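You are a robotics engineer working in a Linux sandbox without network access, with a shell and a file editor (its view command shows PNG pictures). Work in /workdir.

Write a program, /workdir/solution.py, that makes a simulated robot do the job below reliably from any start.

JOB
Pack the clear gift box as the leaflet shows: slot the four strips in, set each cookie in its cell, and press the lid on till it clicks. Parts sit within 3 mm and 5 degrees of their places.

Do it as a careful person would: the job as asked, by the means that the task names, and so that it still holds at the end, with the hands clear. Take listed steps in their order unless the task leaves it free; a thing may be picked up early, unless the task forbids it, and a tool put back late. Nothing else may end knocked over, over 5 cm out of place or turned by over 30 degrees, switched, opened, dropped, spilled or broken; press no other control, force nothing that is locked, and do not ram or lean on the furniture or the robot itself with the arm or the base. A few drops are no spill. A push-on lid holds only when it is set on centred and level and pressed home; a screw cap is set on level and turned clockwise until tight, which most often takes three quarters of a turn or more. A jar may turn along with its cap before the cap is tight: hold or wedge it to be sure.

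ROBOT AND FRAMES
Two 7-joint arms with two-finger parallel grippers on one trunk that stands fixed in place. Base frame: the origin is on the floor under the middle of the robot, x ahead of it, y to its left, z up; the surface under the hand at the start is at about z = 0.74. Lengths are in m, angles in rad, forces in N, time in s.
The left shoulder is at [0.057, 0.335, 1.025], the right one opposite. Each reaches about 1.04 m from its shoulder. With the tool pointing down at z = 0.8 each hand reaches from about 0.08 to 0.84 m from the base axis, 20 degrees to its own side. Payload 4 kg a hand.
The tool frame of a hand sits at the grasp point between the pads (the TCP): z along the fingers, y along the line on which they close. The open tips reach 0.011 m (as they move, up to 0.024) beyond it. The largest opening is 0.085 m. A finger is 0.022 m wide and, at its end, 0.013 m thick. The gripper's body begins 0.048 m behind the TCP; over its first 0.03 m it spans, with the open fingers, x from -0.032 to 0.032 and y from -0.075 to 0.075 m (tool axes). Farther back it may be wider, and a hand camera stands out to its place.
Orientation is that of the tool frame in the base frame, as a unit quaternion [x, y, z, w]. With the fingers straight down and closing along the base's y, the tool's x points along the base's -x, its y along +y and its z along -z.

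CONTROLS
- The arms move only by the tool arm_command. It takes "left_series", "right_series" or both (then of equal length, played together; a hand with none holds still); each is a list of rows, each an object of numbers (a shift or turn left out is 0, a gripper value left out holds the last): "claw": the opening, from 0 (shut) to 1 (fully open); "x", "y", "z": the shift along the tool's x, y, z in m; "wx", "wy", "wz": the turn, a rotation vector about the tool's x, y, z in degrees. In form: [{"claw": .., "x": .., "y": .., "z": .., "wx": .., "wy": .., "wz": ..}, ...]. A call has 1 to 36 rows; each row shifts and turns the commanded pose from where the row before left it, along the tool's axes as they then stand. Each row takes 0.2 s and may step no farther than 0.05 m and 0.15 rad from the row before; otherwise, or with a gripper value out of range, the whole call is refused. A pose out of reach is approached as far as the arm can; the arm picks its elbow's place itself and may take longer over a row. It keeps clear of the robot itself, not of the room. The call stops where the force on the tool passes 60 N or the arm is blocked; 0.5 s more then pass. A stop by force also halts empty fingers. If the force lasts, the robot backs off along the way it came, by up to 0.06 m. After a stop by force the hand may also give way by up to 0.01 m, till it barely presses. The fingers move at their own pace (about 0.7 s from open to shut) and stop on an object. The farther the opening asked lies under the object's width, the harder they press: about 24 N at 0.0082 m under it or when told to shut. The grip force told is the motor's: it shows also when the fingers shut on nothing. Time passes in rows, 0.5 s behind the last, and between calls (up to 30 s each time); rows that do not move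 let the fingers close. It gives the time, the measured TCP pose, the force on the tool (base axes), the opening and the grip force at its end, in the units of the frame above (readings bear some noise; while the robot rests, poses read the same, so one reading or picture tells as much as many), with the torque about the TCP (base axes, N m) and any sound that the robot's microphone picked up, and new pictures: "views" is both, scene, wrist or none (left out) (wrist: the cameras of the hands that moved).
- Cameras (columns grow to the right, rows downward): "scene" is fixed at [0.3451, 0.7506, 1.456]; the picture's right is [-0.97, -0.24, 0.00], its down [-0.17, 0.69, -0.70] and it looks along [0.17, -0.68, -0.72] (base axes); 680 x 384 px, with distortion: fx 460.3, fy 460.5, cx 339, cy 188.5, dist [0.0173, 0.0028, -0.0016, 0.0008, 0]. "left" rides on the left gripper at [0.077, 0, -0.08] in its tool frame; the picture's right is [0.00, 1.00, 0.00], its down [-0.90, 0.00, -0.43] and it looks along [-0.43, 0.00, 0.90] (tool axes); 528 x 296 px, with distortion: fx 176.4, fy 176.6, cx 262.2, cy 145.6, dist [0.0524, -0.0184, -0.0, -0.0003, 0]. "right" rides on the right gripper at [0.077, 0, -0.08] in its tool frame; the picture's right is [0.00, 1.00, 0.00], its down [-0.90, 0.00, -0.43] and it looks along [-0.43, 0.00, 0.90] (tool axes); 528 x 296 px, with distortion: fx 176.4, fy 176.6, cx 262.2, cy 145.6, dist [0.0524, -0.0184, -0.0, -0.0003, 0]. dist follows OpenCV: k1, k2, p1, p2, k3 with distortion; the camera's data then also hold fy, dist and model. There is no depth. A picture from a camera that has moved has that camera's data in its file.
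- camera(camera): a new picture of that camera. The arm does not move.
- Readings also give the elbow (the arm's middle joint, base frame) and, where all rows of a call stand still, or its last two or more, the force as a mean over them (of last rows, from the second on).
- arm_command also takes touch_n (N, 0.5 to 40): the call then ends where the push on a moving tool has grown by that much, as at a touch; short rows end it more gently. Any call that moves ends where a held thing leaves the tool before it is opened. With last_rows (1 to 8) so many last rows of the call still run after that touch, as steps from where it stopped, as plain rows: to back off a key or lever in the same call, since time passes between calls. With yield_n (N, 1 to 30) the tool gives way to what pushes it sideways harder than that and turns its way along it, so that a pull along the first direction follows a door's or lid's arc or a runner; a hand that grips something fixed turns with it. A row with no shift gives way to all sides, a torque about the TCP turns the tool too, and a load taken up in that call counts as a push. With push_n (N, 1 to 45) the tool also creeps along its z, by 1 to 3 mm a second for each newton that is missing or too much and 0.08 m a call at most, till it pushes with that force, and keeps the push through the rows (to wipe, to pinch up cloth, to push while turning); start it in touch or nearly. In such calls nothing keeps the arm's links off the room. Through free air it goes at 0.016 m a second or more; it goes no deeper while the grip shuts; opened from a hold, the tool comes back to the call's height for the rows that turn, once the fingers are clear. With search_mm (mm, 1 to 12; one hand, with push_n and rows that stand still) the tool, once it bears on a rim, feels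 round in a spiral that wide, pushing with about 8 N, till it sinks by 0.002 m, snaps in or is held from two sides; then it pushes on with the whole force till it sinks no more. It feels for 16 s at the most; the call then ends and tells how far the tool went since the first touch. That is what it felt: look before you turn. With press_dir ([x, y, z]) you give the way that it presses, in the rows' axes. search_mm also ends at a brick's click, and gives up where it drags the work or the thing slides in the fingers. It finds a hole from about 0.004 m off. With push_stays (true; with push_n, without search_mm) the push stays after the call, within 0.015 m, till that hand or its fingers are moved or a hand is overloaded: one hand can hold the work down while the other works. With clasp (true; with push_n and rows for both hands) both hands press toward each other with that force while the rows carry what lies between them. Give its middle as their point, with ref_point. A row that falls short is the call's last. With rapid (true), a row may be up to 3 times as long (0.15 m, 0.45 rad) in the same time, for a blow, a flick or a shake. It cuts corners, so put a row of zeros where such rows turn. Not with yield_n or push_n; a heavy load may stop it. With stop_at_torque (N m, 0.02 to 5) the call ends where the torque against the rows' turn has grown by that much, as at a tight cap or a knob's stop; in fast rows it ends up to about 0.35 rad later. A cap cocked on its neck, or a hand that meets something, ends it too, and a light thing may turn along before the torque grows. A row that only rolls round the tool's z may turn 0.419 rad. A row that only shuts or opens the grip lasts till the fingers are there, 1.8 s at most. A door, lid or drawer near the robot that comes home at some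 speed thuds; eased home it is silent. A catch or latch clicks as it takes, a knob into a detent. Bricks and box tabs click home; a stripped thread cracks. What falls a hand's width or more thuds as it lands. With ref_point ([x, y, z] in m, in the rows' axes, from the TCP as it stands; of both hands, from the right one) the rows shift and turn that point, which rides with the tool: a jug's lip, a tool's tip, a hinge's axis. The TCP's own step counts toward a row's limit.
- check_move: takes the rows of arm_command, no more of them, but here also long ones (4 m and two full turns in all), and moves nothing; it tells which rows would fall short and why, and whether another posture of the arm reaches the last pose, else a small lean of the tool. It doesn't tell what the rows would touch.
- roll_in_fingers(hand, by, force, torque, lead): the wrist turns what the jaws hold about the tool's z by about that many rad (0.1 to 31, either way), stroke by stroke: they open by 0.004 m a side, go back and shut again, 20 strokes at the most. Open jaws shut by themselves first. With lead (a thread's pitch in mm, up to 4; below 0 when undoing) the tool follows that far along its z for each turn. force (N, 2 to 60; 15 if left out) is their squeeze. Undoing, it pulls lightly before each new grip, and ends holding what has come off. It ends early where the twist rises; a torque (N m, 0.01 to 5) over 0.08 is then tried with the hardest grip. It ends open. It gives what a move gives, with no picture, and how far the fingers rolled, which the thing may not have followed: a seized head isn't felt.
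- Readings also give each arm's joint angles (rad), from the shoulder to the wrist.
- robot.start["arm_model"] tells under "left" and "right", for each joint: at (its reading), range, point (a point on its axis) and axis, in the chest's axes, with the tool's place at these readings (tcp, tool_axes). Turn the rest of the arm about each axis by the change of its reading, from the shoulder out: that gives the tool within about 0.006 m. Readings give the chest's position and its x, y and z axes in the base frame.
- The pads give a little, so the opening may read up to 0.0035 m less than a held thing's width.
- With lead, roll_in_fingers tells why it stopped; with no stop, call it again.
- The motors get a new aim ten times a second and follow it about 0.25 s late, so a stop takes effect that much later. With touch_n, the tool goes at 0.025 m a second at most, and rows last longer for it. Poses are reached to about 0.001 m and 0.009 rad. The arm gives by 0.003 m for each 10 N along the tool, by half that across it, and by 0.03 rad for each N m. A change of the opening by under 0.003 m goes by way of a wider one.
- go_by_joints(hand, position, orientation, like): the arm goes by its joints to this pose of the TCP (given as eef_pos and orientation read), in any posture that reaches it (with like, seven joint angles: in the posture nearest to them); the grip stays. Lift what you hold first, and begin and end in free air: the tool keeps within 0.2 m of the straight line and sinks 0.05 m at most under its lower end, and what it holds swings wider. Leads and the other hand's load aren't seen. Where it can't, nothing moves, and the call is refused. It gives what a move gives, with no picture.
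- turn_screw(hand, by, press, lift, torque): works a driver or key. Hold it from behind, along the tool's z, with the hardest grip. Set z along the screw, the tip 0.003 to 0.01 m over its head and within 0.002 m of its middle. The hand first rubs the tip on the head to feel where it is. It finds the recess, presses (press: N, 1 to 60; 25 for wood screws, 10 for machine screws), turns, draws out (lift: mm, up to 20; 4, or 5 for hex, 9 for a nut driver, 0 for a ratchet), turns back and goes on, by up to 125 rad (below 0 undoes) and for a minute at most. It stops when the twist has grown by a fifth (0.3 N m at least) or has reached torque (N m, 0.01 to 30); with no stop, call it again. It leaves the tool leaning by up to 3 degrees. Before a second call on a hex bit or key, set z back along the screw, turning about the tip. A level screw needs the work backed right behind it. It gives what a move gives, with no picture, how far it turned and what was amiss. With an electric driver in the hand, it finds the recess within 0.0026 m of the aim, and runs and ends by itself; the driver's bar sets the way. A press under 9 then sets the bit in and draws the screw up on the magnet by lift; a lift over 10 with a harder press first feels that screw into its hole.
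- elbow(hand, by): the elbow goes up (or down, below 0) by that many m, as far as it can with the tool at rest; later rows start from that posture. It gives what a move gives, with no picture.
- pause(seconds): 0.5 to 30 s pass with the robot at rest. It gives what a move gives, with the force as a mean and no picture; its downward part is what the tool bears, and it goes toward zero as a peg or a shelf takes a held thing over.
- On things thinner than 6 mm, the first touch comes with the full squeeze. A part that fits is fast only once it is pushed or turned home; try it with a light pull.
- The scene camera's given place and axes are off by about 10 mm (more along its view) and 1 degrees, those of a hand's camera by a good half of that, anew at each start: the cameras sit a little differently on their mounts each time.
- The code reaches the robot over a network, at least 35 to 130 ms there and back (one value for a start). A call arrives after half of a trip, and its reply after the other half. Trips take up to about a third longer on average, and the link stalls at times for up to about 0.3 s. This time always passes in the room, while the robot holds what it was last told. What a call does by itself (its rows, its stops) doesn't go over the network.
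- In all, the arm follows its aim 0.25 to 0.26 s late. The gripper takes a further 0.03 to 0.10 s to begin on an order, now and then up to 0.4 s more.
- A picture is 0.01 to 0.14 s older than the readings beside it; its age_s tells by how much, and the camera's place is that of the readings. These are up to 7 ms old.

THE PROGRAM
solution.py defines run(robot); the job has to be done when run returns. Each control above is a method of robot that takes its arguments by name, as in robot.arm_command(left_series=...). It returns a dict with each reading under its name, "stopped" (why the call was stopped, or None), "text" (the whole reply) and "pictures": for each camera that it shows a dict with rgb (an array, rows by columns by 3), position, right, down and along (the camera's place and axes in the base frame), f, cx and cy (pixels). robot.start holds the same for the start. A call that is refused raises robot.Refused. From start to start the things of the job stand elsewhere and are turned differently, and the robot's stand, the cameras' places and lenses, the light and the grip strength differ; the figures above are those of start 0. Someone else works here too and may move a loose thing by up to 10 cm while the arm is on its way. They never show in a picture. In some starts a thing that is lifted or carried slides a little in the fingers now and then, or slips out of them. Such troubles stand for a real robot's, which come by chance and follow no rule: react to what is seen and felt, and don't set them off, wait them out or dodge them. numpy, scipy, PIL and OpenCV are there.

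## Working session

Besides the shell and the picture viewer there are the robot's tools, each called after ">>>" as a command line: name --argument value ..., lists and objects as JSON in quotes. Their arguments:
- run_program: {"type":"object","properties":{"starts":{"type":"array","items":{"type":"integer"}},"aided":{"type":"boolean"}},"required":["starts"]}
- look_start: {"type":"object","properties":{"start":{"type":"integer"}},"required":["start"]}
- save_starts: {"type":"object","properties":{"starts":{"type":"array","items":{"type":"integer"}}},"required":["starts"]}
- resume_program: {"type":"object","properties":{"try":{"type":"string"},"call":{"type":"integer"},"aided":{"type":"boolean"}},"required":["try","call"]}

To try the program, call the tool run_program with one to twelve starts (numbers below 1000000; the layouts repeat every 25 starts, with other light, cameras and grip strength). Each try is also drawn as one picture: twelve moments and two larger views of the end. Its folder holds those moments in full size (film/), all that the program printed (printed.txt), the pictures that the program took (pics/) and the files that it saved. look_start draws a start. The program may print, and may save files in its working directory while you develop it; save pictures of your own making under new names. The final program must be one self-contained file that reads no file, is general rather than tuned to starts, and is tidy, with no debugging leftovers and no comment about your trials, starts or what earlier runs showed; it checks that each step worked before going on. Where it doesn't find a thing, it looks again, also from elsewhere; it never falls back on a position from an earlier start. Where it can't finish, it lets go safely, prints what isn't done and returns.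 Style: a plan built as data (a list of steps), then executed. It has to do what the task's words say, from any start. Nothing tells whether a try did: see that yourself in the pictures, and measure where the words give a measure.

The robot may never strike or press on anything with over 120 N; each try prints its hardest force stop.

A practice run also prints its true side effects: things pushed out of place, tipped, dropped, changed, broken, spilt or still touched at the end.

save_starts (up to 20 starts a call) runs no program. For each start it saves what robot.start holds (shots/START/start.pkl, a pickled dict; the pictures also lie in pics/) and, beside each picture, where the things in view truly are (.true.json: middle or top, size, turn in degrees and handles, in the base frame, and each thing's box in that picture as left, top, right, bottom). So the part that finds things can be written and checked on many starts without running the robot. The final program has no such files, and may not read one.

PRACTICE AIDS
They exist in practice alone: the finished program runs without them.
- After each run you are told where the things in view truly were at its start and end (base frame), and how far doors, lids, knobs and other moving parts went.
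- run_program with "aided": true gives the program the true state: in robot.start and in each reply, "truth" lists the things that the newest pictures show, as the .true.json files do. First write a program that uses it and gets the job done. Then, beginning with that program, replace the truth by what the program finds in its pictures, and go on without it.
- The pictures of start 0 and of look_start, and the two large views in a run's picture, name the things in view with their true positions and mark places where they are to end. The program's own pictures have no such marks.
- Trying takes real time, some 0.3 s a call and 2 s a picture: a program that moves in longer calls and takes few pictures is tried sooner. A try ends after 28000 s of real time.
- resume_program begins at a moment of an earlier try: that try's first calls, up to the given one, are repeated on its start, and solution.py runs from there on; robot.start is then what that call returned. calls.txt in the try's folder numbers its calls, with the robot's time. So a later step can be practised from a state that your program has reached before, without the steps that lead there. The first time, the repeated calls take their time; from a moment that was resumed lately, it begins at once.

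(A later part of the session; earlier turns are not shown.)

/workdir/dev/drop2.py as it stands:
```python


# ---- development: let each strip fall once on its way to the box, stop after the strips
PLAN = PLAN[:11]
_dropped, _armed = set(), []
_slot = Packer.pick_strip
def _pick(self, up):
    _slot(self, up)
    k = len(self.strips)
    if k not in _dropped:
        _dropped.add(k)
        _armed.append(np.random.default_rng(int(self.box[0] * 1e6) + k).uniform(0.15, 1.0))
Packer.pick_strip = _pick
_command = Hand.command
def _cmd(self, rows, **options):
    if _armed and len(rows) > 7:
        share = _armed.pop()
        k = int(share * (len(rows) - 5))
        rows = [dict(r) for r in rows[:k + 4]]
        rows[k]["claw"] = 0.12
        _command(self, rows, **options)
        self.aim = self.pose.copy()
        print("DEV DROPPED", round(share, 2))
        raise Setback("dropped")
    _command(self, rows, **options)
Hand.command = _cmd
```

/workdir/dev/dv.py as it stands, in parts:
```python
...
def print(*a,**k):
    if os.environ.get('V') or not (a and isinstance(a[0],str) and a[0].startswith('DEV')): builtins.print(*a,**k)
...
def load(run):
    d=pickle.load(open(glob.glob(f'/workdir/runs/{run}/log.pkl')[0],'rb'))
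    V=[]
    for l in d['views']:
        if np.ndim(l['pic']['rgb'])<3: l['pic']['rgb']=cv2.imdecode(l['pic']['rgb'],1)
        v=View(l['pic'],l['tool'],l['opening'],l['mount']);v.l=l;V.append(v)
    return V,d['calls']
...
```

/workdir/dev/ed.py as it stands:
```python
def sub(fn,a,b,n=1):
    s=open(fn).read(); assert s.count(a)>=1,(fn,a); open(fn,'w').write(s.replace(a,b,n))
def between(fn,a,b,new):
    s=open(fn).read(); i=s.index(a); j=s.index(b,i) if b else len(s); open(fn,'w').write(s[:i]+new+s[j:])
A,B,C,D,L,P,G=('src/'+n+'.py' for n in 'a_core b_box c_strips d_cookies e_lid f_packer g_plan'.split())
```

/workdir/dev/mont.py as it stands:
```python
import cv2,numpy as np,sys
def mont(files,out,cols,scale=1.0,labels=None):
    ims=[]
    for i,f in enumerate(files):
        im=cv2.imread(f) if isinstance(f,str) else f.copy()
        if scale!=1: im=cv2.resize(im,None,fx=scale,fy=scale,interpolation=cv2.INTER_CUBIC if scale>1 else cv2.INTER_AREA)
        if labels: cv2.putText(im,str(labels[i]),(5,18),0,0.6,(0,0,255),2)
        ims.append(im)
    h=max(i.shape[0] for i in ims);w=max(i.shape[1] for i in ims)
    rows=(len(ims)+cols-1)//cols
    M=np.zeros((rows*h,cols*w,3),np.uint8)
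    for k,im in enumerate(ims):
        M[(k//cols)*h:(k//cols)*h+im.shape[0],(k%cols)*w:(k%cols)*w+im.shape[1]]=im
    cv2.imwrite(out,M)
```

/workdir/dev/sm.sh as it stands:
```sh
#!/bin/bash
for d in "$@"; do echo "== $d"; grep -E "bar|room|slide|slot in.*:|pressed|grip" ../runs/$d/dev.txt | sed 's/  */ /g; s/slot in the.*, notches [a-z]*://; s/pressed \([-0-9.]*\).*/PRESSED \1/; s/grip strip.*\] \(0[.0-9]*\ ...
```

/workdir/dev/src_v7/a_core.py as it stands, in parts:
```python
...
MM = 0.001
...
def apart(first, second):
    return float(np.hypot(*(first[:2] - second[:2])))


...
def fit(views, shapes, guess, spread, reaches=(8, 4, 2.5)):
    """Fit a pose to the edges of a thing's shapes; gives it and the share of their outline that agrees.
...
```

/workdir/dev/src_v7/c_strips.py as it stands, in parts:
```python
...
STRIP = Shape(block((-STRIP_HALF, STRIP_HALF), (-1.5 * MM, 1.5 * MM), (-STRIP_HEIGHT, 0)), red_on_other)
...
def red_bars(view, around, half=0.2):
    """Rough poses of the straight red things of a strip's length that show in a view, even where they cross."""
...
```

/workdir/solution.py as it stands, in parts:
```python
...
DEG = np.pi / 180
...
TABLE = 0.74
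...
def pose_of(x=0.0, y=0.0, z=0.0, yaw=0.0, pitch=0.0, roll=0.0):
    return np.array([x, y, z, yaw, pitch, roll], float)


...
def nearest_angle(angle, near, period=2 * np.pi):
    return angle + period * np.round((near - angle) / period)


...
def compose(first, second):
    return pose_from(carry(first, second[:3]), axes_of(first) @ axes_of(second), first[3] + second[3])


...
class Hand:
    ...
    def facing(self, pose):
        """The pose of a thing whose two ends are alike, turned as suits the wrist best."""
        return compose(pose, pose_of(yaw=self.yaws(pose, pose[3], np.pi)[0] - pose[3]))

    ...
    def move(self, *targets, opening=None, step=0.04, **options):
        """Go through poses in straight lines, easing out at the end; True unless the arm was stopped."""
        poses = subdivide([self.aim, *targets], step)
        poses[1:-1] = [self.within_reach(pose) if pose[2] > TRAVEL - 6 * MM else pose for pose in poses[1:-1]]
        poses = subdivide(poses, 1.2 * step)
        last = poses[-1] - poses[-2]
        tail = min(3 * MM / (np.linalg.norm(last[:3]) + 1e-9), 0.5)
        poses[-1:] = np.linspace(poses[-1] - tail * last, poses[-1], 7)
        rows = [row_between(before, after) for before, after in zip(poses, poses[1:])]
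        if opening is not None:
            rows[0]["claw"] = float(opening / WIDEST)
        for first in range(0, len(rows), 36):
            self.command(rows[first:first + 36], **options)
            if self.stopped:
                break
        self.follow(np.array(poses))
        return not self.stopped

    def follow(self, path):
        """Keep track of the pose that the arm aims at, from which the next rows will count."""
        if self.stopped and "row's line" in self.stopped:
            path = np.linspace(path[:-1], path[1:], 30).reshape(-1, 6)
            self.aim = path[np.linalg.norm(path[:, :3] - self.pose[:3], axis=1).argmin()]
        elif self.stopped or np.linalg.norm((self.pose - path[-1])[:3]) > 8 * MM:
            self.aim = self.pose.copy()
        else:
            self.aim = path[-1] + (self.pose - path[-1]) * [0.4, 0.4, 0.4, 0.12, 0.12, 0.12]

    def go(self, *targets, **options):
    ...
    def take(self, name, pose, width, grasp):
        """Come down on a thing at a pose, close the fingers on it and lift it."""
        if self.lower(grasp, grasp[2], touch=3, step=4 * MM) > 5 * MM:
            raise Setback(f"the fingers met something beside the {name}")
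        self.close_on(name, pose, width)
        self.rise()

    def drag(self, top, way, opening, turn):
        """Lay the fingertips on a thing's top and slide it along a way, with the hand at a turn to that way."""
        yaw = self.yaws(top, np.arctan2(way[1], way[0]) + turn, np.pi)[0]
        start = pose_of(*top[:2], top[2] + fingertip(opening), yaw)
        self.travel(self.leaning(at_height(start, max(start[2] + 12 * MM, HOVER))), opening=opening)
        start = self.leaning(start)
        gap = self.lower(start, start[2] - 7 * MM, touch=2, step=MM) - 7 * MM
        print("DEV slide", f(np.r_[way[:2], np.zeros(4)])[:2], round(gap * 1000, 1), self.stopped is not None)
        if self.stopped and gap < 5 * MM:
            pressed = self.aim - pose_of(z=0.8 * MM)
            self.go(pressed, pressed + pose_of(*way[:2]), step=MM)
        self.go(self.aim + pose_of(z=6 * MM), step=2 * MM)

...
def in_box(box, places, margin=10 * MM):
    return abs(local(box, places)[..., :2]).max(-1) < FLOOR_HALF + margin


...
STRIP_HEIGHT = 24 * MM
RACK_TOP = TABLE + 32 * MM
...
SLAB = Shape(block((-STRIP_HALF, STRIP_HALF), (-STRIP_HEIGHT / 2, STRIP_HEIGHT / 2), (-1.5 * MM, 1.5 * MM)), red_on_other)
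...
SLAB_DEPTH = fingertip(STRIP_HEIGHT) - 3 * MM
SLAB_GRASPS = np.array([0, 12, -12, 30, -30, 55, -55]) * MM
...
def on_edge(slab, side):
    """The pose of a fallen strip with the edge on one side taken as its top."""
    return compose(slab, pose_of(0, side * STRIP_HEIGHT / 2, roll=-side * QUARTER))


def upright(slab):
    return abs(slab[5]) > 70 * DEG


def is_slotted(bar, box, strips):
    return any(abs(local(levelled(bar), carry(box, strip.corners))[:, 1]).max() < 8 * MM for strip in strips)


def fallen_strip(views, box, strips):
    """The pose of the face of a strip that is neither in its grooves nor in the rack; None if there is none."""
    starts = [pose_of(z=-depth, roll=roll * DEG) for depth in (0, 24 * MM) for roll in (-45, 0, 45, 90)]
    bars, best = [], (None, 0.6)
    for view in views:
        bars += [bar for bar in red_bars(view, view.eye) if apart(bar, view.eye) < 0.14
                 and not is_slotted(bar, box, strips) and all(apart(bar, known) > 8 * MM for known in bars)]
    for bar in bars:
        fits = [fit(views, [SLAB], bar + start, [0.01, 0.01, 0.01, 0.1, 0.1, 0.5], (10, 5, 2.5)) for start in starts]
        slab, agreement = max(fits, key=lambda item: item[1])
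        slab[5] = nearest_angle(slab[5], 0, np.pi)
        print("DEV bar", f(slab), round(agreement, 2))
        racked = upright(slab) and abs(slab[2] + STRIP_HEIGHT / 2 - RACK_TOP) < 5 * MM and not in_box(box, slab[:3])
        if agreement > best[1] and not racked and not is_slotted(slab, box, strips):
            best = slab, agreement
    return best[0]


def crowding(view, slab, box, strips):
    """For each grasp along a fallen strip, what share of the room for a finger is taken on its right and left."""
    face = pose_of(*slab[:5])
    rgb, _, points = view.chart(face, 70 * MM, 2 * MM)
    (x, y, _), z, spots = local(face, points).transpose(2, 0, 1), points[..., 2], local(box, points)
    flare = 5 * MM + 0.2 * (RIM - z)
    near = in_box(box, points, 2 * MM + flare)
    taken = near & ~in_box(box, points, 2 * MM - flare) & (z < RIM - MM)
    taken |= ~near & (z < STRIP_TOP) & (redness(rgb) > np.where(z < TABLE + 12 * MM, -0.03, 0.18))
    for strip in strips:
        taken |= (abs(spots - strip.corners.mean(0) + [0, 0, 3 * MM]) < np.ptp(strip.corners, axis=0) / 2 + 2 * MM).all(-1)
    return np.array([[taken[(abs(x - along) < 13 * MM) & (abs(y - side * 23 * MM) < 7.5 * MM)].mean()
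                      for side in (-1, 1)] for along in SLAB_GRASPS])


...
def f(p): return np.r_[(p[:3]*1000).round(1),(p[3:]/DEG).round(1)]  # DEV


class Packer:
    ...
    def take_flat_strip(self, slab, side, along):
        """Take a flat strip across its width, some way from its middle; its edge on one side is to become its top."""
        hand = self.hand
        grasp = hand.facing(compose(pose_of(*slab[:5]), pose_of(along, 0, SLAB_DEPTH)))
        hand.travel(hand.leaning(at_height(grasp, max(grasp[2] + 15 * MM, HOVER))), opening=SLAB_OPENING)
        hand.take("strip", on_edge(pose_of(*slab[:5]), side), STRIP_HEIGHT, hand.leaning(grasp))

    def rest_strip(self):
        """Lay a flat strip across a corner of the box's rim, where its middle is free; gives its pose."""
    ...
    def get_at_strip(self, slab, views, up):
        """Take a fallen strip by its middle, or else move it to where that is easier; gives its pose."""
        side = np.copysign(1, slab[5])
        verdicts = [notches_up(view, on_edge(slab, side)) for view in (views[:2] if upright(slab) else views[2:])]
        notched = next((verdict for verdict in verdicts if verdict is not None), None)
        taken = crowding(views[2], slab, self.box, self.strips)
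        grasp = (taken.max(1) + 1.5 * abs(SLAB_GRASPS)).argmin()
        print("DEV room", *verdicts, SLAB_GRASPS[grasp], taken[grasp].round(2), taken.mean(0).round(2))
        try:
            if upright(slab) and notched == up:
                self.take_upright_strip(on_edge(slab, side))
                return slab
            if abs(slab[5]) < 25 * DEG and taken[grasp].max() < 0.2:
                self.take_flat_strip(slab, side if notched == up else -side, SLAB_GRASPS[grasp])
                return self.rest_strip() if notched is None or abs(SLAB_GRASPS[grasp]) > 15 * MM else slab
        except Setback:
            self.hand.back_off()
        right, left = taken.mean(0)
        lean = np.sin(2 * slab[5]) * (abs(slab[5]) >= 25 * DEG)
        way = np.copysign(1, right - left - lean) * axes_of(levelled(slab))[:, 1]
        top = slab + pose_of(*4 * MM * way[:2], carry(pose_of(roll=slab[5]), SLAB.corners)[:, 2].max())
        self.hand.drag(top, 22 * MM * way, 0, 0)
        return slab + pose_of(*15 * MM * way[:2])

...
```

View /tmp/a.png

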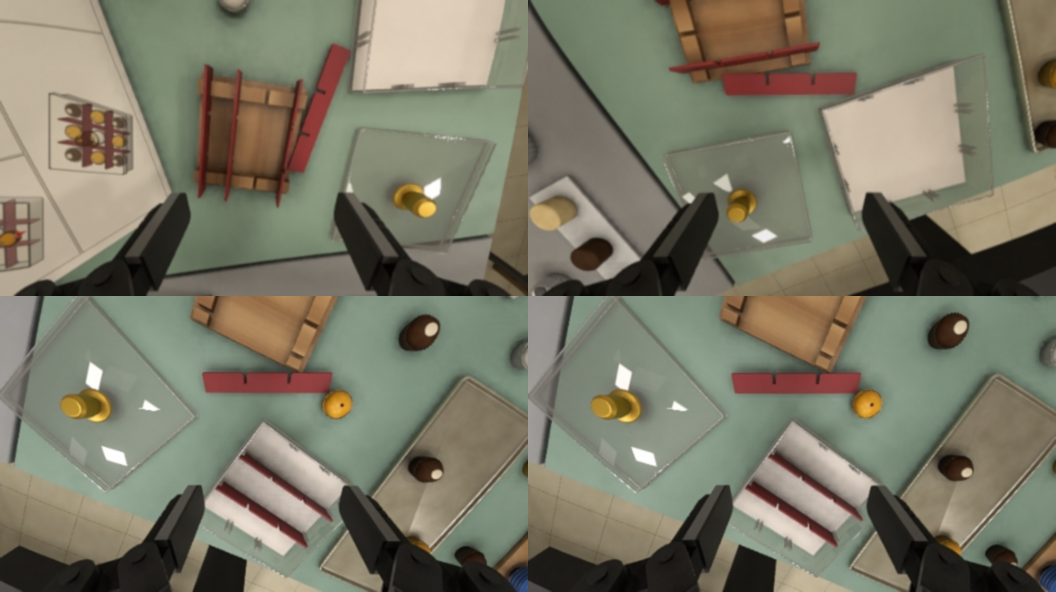

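```bash
cd /workdir/dev; cat > t10.py <<'E'
from dv import *
R=[];F=[]
for run in sorted(glob.glob('/workdir/runs/031*/log.pkl')):
    run=run.split('/')[-2]
    V,C=load(run)
    vs=[v for v in V if 'pick_fallen_strip' in v.l['where']]
    L=[int(l.split()[0]) for l in open(f'/workdir/runs/{run}/dev.txt') if ' bar ' in l]
    for n in sorted(set(L))[:11]:
        views=[v for v in vs if n-7<v.l['n']<=n]
        T={tuple(t['centre']):t for v in views for t in v.l['truth'] if 'divider' in t['name']}
        bars=[]
        for view in views: bars+=[b for b in red_bars(view,view.eye) if apart(b,view.eye)<0.14 and all(apart(b,k)>8*MM for k in bars)]
        for b in bars:
            if not T: continue
            t=min(T.values(),key=lambda t:apart(b,np.array(t['centre'])))
            if t['centre'][2]==0.756 or apart(b,np.array(t['centre']))>0.035: continue
            a=fit(views,[STRIP],b,[0.01,0.01,0,0.1,0,0],(10,5,2.5))[1]
            if t['centre'][2]==0.76 and t['tilt'] in (0,180): R.append(round(float(a),2))
            else: F.append((round(float(a),2),t['centre'][2],t['tilt']))
print(len(R),sorted(R)[:25]);print(len(F),sorted(F)[-14:])
E
time python t10.py
```

```text
154 [0.09, 0.11, 0.11, 0.12, 0.12, 0.13, 0.14, 0.15, 0.15, 0.16, 0.18, 0.19, 0.37, 0.39, 0.45, 0.45, 0.45, 0.45, 0.46, 0.46, 0.46, 0.47, 0.49, 0.49, 0.49]
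147 [(0.35, 0.77, 180), (0.35, 0.773, 93), (0.36, 0.752, 180), (0.4, 0.752, 180), (0.41, 0.752, 0), (0.41, 0.776, 88), (0.42, 0.764, 89), (0.47, 0.784, 176), (0.48, 0.752, 0), (0.48, 0.752, 0), (0.52, 0.775, 15), (0.52, 0.775, 15), (0.55, 0.774, 14), (0.55, 0.774, 14)]
real	2m9.474s
user	2m33.119s
sys	0m21.181s
```

```bash
cd /workdir/dev; cat > e1.py <<'E'
from ed import *
between(C,'def fallen_strip','def crowding','''def fallen_strip(views, box, strips):
    """The pose of the face of a strip under the cameras that is neither slotted nor in the rack; None if there is none."""
    def overhead(pose, radius):
        return min(apart(pose, view.eye) for view in views) < radius

    starts = [pose_of(z=-depth, roll=roll * DEG) for depth in (0, 24 * MM) for roll in (-45, 0, 45, 90)]
    bars, best = [], (None, 0.6)
    for view in views:
        bars += [bar for bar in red_bars(view, view.eye) if apart(bar, view.eye) < 0.14 and overhead(bar, 0.08)
                 and not is_slotted(bar, box, strips) and all(apart(bar, known) > 8 * MM for known in bars)]
    for bar in bars:
        fits = [fit(views, [SLAB], bar + start, [0.01, 0.01, 0.01, 0.1, 0.1, 0.5], (10, 5, 2.5)) for start in starts]
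        slab, agreement = max(fits, key=lambda item: item[1])
        slab[5] = nearest_angle(slab[5], 0, np.pi)
        print("DEV bar", f(slab), round(agreement, 2))
        racked = upright(slab) and abs(slab[2] + STRIP_HEIGHT / 2 - RACK_TOP) < 5 * MM and not in_box(box, slab[:3])
        if agreement > best[1] and overhead(slab, 0.06) and not racked and not is_slotted(slab, box, strips):
            best = slab, agreement
    return best[0]


''')
sub(P,'''        grasp = hand.facing(compose(pose_of(*slab[:5]), pose_of(along, 0, SLAB_DEPTH)))
''','''        low_edge = max(slab[2] - abs(np.sin(slab[5])) * STRIP_HEIGHT / 2, TABLE + 2 * MM)
        grasp = hand.facing(compose(pose_of(*slab[:2], low_edge, *slab[3:5]), pose_of(along, 0, SLAB_DEPTH)))
''')
sub(P,'''hand.take("strip", on_edge(pose_of(*slab[:5]), side)''','''hand.take("strip", on_edge(pose_of(*slab[:5]), side)''')
sub(P,'''            if abs(slab[5]) < 25 * DEG and taken[grasp].max() < 0.2:''','''            if abs(slab[5]) < 35 * DEG and taken[grasp].max() < 0.2:''')
sub(P,'''                return self.rest_strip() if notched is None or abs(SLAB_GRASPS[grasp]) > 15 * MM else slab
''','''                well_held = notched is not None and abs(SLAB_GRASPS[grasp]) < 15 * MM and abs(slab[5]) < 17 * DEG
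                return slab if well_held else self.rest_strip()
''')
sub(P,"(abs(slab[5]) >= 25 * DEG)","(abs(slab[5]) > 17 * DEG)")
sub(P,"self.hand.drag(top, 22 * MM * way, 0, 0)","self.hand.drag(top, 22 * MM * way, 0, 0, push_n=4)")
sub(A,"def drag(self, top, way, opening, turn):","def drag(self, top, way, opening, turn, **options):")
sub(A,'''            self.go(pressed, pressed + pose_of(*way[:2]), step=MM)
''','''            self.move(pressed, pressed + pose_of(*way[:2]), step=MM, **options)
            print("DEV slid", f(self.pose - pressed), self.force, self.stopped)
''')
sub(A,'''        elif self.stopped or np.linalg.norm''','''        elif self.stopped or np.linalg.norm''')
sub(A,'''        self.follow(np.array(poses))
''','''        self.follow(np.array(poses) if "push_n" not in options else self.pose[None])
''')
E
python e1.py; sed -i 's/|slide|/|slid|/' sm.sh; cat src/*.py wrap.py drop2.py > ../solution.py; sed -i 's/1e6) + k)/1e5) + k + 7)/' ../solution.py
```

```text
(no output)
```

>>> run_program --starts '[74,78,80,81,89,98]' --aided true

```text
start 74: the program ran to its end; ended at 651 s after 246 calls; force stops 0; side effects: none; picture: runs/032_start74/film.png
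truly, at the start (base frame, m): 
truly, at the end (base frame, m): 
246 The box is packed and shut.

start 78: the program ran to its end; ended at 608 s after 230 calls; force stops 0; side effects: none; picture: runs/032_start78/film.png
truly, at the start (base frame, m): 
truly, at the end (base frame, m): clear gift box middle [0.528, 0.083, 0.758], turned -99.0 degrees; red divider strip middle [0.503, 0.087, 0.756], turned -99.0 degrees; red divider strip middle [0.555, 0.079, 0.756], turned -99.0 degrees; red divider strip middle [0.533, 0.109, 0.756], turned -9.0 degrees; red divider strip middle [0.525, 0.057, 0.756], turned -9.0 degrees; white sugar cookie middle [0.825, -0.093, 0.753], turned 174.0 degrees; yellow pineapple cookie middle [0.677, 0.078, 0.753], turned -22.0 degrees; yellow pineapple cookie middle [0.896, -0.096, 0.753], turned -136.0 degrees; yellow pineapple cookie middle [0.728, -0.216, 0.753], turned -131.0 degrees; yellow pineapple cookie middle [0.549, -0.14, 0.757], turned -30.0 degrees; brown cocoa cookie middle [0.451, -0.219, 0.753], turned 112.0 degrees; brown cocoa cookie middle [0.657, -0.071, 0.757], turned -164.0 degrees; brown cocoa cookie middle [0.78, 0.037, 0.753], turned 14.0 degrees; clear square lid middle [0.541, 0.337, 0.76], turned -24.0 degrees; green dotted ring middle [0.497, -0.503, 0.765], turned -90.0 degrees; cocoa dough round middle [0.488, 0.564, 0.758], turned -90.0 degrees
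230 The box is packed and shut.

start 80: the program ran to its end; ended at 1150 s after 539 calls; force stops 0; side effects: none; picture: runs/032_start80/film.png
truly, at the start (base frame, m): 
truly, at the end (base frame, m): clear gift box middle [0.356, 0.071, 0.758], turned -94.0 degrees; red divider strip middle [0.33, 0.073, 0.756], turned -94.0 degrees; red divider strip middle [0.444, 0.148, 0.752], turned -92.0 degrees; red divider strip middle [0.591, 0.196, 0.76], turned -92.0 degrees; red divider strip middle [0.624, 0.196, 0.76], turned -92.0 degrees; white sugar cookie middle [0.379, -0.233, 0.753], turned 141.0 degrees; yellow pineapple cookie middle [0.38, -0.141, 0.757], turned 70.0 degrees; yellow pineapple cookie middle [0.291, -0.222, 0.753], turned -82.0 degrees; yellow pineapple cookie middle [0.525, -0.229, 0.753], turned 98.0 degrees; brown cocoa cookie middle [0.273, -0.106, 0.753], turned 109.0 degrees; brown cocoa cookie middle [0.502, 0.04, 0.753], turned -146.0 degrees; brown cocoa cookie middle [0.617, 0.013, 0.753], turned 9.0 degrees; brown cocoa cookie middle [0.597, -0.284, 0.753], turned 112.0 degrees; clear square lid middle [0.379, 0.34, 0.76], turned -122.0 degrees; green dotted ring middle [0.347, -0.503, 0.765], turned -90.0 degrees; yellow fluted disc middle [0.347, -0.417, 0.761], turned -90.0 degrees
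182 the far strip, notches up: the fallen strip cannot be got at
320 the far strip, notches up: the fallen strip cannot be got at
400 the far strip, notches up: the fallen strip cannot be got at
538 the far strip, notches up: the fallen strip cannot be got at
539 trip, notches down; press down the right strip, notches down

start 81: the program ran to its end; ended at 654 s after 257 calls; force stops 0; side effects: none; picture: runs/032_start81/film.png
truly, at the start (base frame, m): 
truly, at the end (base frame, m): clear gift box middle [0.408, 0.023, 0.758], turned -94.0 degrees; red divider strip middle [0.434, 0.021, 0.756], turned -94.0 degrees; red divider strip middle [0.381, 0.024, 0.756], turned -94.0 degrees; red divider strip middle [0.409, 0.049, 0.756], turned -3.0 degrees; red divider strip middle [0.406, -0.004, 0.756], turned 176.0 degrees; white sugar cookie middle [0.453, -0.296, 0.753], turned 41.0 degrees; yellow pineapple cookie middle [0.585, -0.185, 0.757], turned -170.0 degrees; yellow pineapple cookie middle [0.463, -0.136, 0.757], turned 42.0 degrees; yellow pineapple cookie middle [0.679, -0.002, 0.753], turned -66.0 degrees; yellow pineapple cookie middle [0.574, -0.046, 0.753], turned 27.0 degrees; brown cocoa cookie middle [0.628, -0.301, 0.753], turned 88.0 degrees; brown cocoa cookie middle [0.712, -0.177, 0.753], turned -9.0 degrees; brown cocoa cookie middle [0.567, -0.296, 0.753], turned -123.0 degrees; brown cocoa cookie middle [0.472, -0.204, 0.757], turned -11.0 degrees; clear square lid middle [0.414, 0.247, 0.76], turned -81.0 degrees; yellow fluted disc middle [0.397, -0.467, 0.761], turned -90.0 degrees
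87 ng left the tool; the commanded pose is now the measured one
257 The box is packed and shut.

start 89: the program ran to its end; ended at 653 s after 255 calls; force stops 0; side effects: none; picture: runs/032_start89/film.png
truly, at the start (base frame, m): 
truly, at the end (base frame, m): clear gift box middle [0.468, 0.027, 0.758], turned -93.0 degrees; red divider strip middle [0.441, 0.029, 0.756], turned -93.0 degrees; red divider strip middle [0.494, 0.026, 0.756], turned -93.0 degrees; red divider strip middle [0.469, 0.054, 0.756], turned -3.0 degrees; red divider strip middle [0.466, 0.001, 0.756], turned -3.0 degrees; white sugar cookie middle [0.696, -0.138, 0.757], turned -141.0 degrees; yellow pineapple cookie middle [0.436, -0.284, 0.753], turned -32.0 degrees; yellow pineapple cookie middle [0.663, -0.043, 0.753], turned -156.0 degrees; yellow pineapple cookie middle [0.768, -0.128, 0.753], turned 135.0 degrees; yellow pineapple cookie middle [0.427, -0.127, 0.757], turned -44.0 degrees; brown cocoa cookie middle [0.604, -0.137, 0.757], turned 89.0 degrees; brown cocoa cookie middle [0.588, -0.267, 0.753], turned -12.0 degrees; brown cocoa cookie middle [0.595, -0.032, 0.753], turned -166.0 degrees; brown cocoa cookie middle [0.718, -0.3, 0.753], turned 135.0 degrees; clear square lid middle [0.507, 0.298, 0.76], turned 69.0 degrees; yellow fluted disc middle [0.447, -0.467, 0.761], turned -90.0 degrees
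255 The box is packed and shut.

start 98: the program ran to its end; ended at 654 s after 256 calls; force stops 0; side effects: none; picture: runs/032_start98/film.png
truly, at the start (base frame, m): 
truly, at the end (base frame, m): clear gift box middle [0.401, 0.116, 0.758], turned -91.0 degrees; red divider strip middle [0.374, 0.116, 0.756], turned -91.0 degrees; red divider strip middle [0.427, 0.116, 0.756], turned -91.0 degrees; red divider strip middle [0.401, 0.142, 0.756], turned 179.0 degrees; red divider strip middle [0.4, 0.089, 0.756], turned 179.0 degrees; yellow pineapple cookie middle [0.546, -0.184, 0.753], turned 130.0 degrees; yellow pineapple cookie middle [0.317, -0.053, 0.753], turned -20.0 degrees; yellow pineapple cookie middle [0.489, -0.029, 0.757], turned -145.0 degrees; yellow pineapple cookie middle [0.429, -0.094, 0.757], turned 147.0 degrees; brown cocoa cookie middle [0.55, -0.097, 0.757], turned -49.0 degrees; brown cocoa cookie middle [0.576, 0.083, 0.753], turned -27.0 degrees; clear square lid middle [0.404, 0.365, 0.76], turned -178.0 degrees; green dotted ring middle [0.397, -0.453, 0.765], turned -90.0 degrees; yellow fluted disc middle [0.397, -0.367, 0.761], turned -90.0 degrees; cocoa dough round middle [0.388, 0.614, 0.758], turned -90.0 degrees; white guide ring middle [0.483, -0.453, 0.761], turned -90.0 degrees
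256 The box is packed and shut.
```

```bash
cd /workdir/dev; ls -la . src; cat src/*.py wrap.py > ../solution.py; wc -l src/*.py; cat wrap.py; cat sm.sh; cat ev.py
```

```text
.:
total 8628
drwxr-xr-x 8 agent agent    4096 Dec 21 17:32 .
drwxr-xr-x 7 agent agent    4096 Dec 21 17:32 ..
-rw-r--r-- 1 agent agent    3432 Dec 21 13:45 a0.txt
-rw-r--r-- 1 agent agent    3566 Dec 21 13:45 a1.txt
-rw-r--r-- 1 agent agent    2757 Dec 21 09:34 ba1.py
-rw-r--r-- 1 agent agent     905 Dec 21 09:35 ba2.py
-rw-r--r-- 1 agent agent    4161 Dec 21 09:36 ba3.py
-rw-r--r-- 1 agent agent     952 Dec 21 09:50 ba4.py
-rw-r--r-- 1 agent agent    3102 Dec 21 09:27 base.py
-rw-r--r-- 1 agent agent    1184 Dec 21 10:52 ck.py
-rw-r--r-- 1 agent agent     662 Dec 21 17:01 drop.py
-rw-r--r-- 1 agent agent     847 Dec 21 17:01 drop2.py
-rw-r--r-- 1 agent agent    2976 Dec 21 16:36 dv.py
-rw-r--r-- 1 agent agent    2971 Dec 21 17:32 e1.py
-rw-r--r-- 1 agent agent     345 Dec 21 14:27 ed.py
-rw-r--r-- 1 agent agent     897 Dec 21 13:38 ev.py
-rw-r--r-- 1 agent agent    6143 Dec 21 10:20 exp1.py
-rw-r--r-- 1 agent agent     949 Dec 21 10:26 exp2.py
-rw-r--r-- 1 agent agent    3823 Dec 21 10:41 exp3.py
-rw-r--r-- 1 agent agent    1944 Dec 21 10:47 exp4.py
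-rw-r--r-- 1 agent agent    1435 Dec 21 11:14 exp5.py
-rw-r--r-- 1 agent agent    2147 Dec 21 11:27 exp6.py
-rw-r--r-- 1 agent agent    2256 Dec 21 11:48 exp7.py
-rw-r--r-- 1 agent agent    1273 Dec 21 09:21 explore1.py
-rw-r--r-- 1 agent agent    1242 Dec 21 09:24 explore2.py
-rw-r--r-- 1 agent agent    2393 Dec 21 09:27 explore3.py
-rw-r--r-- 1 agent agent     566 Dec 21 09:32 explore4.py
-rw-r--r-- 1 agent agent    1085 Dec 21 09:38 explore5.py
-rw-r--r-- 1 agent agent     859 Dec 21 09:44 explore6.py
-rw-r--r-- 1 agent agent    1480 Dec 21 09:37 geo1.py
-rw-r--r-- 1 agent agent    1014 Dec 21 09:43 kin.py
-rw-r--r-- 1 agent agent  963008 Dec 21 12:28 m1.png
-rw-r--r-- 1 agent agent  344365 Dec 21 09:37 m2.png
-rw-r--r-- 1 agent agent 3309015 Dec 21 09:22 m3.png
-rw-r--r-- 1 agent agent 1752506 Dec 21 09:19 m4.png
-rw-r--r-- 1 agent agent     681 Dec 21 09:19 mont.py
-rw-r--r-- 1 agent agent 1546754 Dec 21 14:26 o1.png
-rw-r--r-- 1 agent agent  593349 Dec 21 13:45 o2.png
-rw-r--r-- 1 agent agent    7560 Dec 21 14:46 r0.pkl
-rw-r--r-- 1 agent agent    7287 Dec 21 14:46 r1.pkl
-rw-r--r-- 1 agent agent     698 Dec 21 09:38 reach.py
-rw-r--r-- 1 agent agent     327 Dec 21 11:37 s1.py
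-rw-r--r-- 1 agent agent    1401 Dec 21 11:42 s2.py
-rw-r--r-- 1 agent agent    1728 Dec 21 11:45 s3.py
-rw-r--r-- 1 agent agent    1249 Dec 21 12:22 s4.py
-rw-r--r-- 1 agent agent     289 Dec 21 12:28 s5.py
-rw-r--r-- 1 agent agent    1069 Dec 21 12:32 s6.py
-rw-r--r-- 1 agent agent     599 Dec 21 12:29 s7.py
-rwxr-xr-x 1 agent agent     389 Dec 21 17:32 sm.sh
drwxr-xr-x 2 agent agent    4096 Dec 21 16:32 src
drwxr-xr-x 2 agent agent    4096 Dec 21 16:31 src_v3
drwxr-xr-x 2 agent agent    4096 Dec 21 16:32 src_v4
drwxr-xr-x 2 agent agent    4096 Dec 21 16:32 src_v5
drwxr-xr-x 2 agent agent    4096 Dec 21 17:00 src_v6
drwxr-xr-x 2 agent agent    4096 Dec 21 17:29 src_v7
-rw-r--r-- 1 agent agent     875 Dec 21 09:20 summ.py
-rw-r--r-- 1 agent agent     537 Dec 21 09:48 sv1.py
-rw-r--r-- 1 agent agent     432 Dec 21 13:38 t1.py
-rw-r--r-- 1 agent agent    1119 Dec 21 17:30 t10.py
-rw-r--r-- 1 agent agent     433 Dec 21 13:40 t2.py
-rw-r--r-- 1 agent agent     442 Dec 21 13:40 t3.py
-rw-r--r-- 1 agent agent    1098 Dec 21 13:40 t4.py
-rw-r--r-- 1 agent agent     567 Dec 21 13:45 t5.py
-rw-r--r-- 1 agent agent     511 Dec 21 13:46 t6.py
-rw-r--r-- 1 agent agent    1204 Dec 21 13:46 t7.py
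-rw-r--r-- 1 agent agent     584 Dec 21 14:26 t8.py
-rw-r--r-- 1 agent agent     228 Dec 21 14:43 t9.py
-rw-r--r-- 1 agent agent    1468 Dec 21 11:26 trk.py
-rw-r--r-- 1 agent agent     558 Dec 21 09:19 truth.py
-rw-r--r-- 1 agent agent    1418 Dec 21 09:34 vis.py
-rw-r--r-- 1 agent agent    1116 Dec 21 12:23 w2.py
-rw-r--r-- 1 agent agent    1804 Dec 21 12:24 w3.py
-rw-r--r-- 1 agent agent    1492 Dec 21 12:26 w4.py
-rw-r--r-- 1 agent agent    2296 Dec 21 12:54 w5.py
-rw-r--r-- 1 agent agent    1465 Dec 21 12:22 wd.py
-rw-r--r-- 1 agent agent    1637 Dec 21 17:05 wrap.py
-rw-r--r-- 1 agent agent     272 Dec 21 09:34 x006.npy
-rw-r--r-- 1 agent agent     240 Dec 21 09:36 y006_0.npy
-rw-r--r-- 1 agent agent     240 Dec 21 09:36 y006_1.npy

src:
total 88
drwxr-xr-x 2 agent agent  4096 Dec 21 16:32 .
drwxr-xr-x 8 agent agent  4096 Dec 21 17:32 ..
-rw-r--r-- 1 agent agent 21272 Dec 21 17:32 a_core.py
-rw-r--r-- 1 agent agent  4500 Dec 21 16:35 b_box.py
-rw-r--r-- 1 agent agent  6895 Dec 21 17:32 c_strips.py
-rw-r--r-- 1 agent agent  6012 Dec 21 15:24 d_cookies.py
-rw-r--r-- 1 agent agent  2225 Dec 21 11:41 e_lid.py
-rw-r--r-- 1 agent agent 21997 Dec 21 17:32 f_packer.py
-rw-r--r-- 1 agent agent  2143 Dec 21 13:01 g_plan.py
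  476 src/a_core.py
   91 src/b_box.py
  149 src/c_strips.py
  134 src/d_cookies.py
   48 src/e_lid.py
  435 src/f_packer.py
   50 src/g_plan.py
 1383 total


# ---- development wrapper: logs every call and view
import pickle as _pickle, traceback as _traceback, builtins as _b
np.set_printoptions(precision=4, suppress=True, linewidth=200)
_run = run
_VIEWS, _CALLS, _LINES = [], [], []
def print(*a):
    line = " ".join(map(str, a))
    _LINES.append(f"{len(_CALLS):3d} " + line.replace("DEV ", ""))
    if not line.startswith("DEV") and "dropped" not in line:
        _b.print(len(_CALLS), line[-60:])
_look = Hand.look
def _logged_look(self):
    view = _look(self)
    rep = _CALLS[-1][2]
    _VIEWS.append(dict(n=len(_CALLS), hand=self.name, tool=view.tool.copy(), opening=view.opening, mount=view.mount.copy(),
                       pic=rep["pictures"][self.name], truth=rep.get("truth"),
                       where=[f.name for f in _traceback.extract_stack()[-6:-1]]))
    return view
Hand.look = _logged_look
class _Robot:
    def __init__(self, robot):
        self._robot, self.start, self.Refused = robot, robot.start, robot.Refused
    def __getattr__(self, name):
        def call(**kw):
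            rep = getattr(self._robot, name)(**kw)
            _CALLS.append((name, kw, rep))
            if rep.get("heard"): print("DEV HEARD", rep["heard"])
            return rep
        return call
def run(robot):
    try:
        _run(_Robot(robot))
    finally:
        open("dev.txt", "w").write("\n".join(_LINES) + "\n")
        for v in _VIEWS: v["pic"] = dict(v["pic"], rgb=cv2.imencode(".png", np.uint8(v["pic"]["rgb"]))[1])
        _pickle.dump(dict(views=_VIEWS, calls=[(n, k, {a: b for a, b in r.items() if a != "pictures"}) for n, k, r in _CALLS]), open("log.pkl", "wb"))
#!/bin/bash
for d in "$@"; do echo "== $d"; grep -E "bar|room|slid|slot in.*:|pressed|grip" ../runs/$d/dev.txt | sed 's/  */ /g; s/slot in the.*, notches [a-z]*://; s/pressed \([-0-9.]*\).*/PRESSED \1/; s/grip strip.*\] \(0[.0-9]*\) .*/grip \1/' | awk '!/ bar / || ($0 !~ /(7(5[6-9]|6[0-3])[.0-9]*) [-0-9.]+ [-0-9.]+ -?8[0-9]/)' | cut -c1-60 | tr '\n' '|' | cut -c1-${N:-1500}; echo; done
from dv import *
def errors(T):
    B=[t for t in T if 'gift box' in t['name']]
    if not B: return None
    box=pose_of(*B[0]['centre'],B[0]['yaw']*DEG); out={}
    for t in T:
        p=local(box,np.array(t['centre']))
        if abs(p[:2]).max()>0.085: continue
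        if 'cookie' in t['name'] and 'tray' not in t['name']:
            out.setdefault('c',[]).append(float(round(np.linalg.norm(p[:2]-np.round(p[:2]/CELL)*CELL)*1000,1))); out.setdefault('tilt',[]).append(t['tilt'])
        if 'strip' in t['name']: out.setdefault('s',[]).append(float(round((abs(p[:2]).max()-GROOVE)*1000,1)))
        if 'lid' in t['name']: out['lid']=(p*1000).round(1).tolist(),t['tilt']
    out['tilt']=max(out.get('tilt',[0]))
    return out
if __name__=='__main__':
  for run in sys.argv[1:]:
    V,C=load(run)
    T=[r['truth'] for n,k,r in C if r.get('truth')]
    print(run,errors(T[-1]) if T else None)
```

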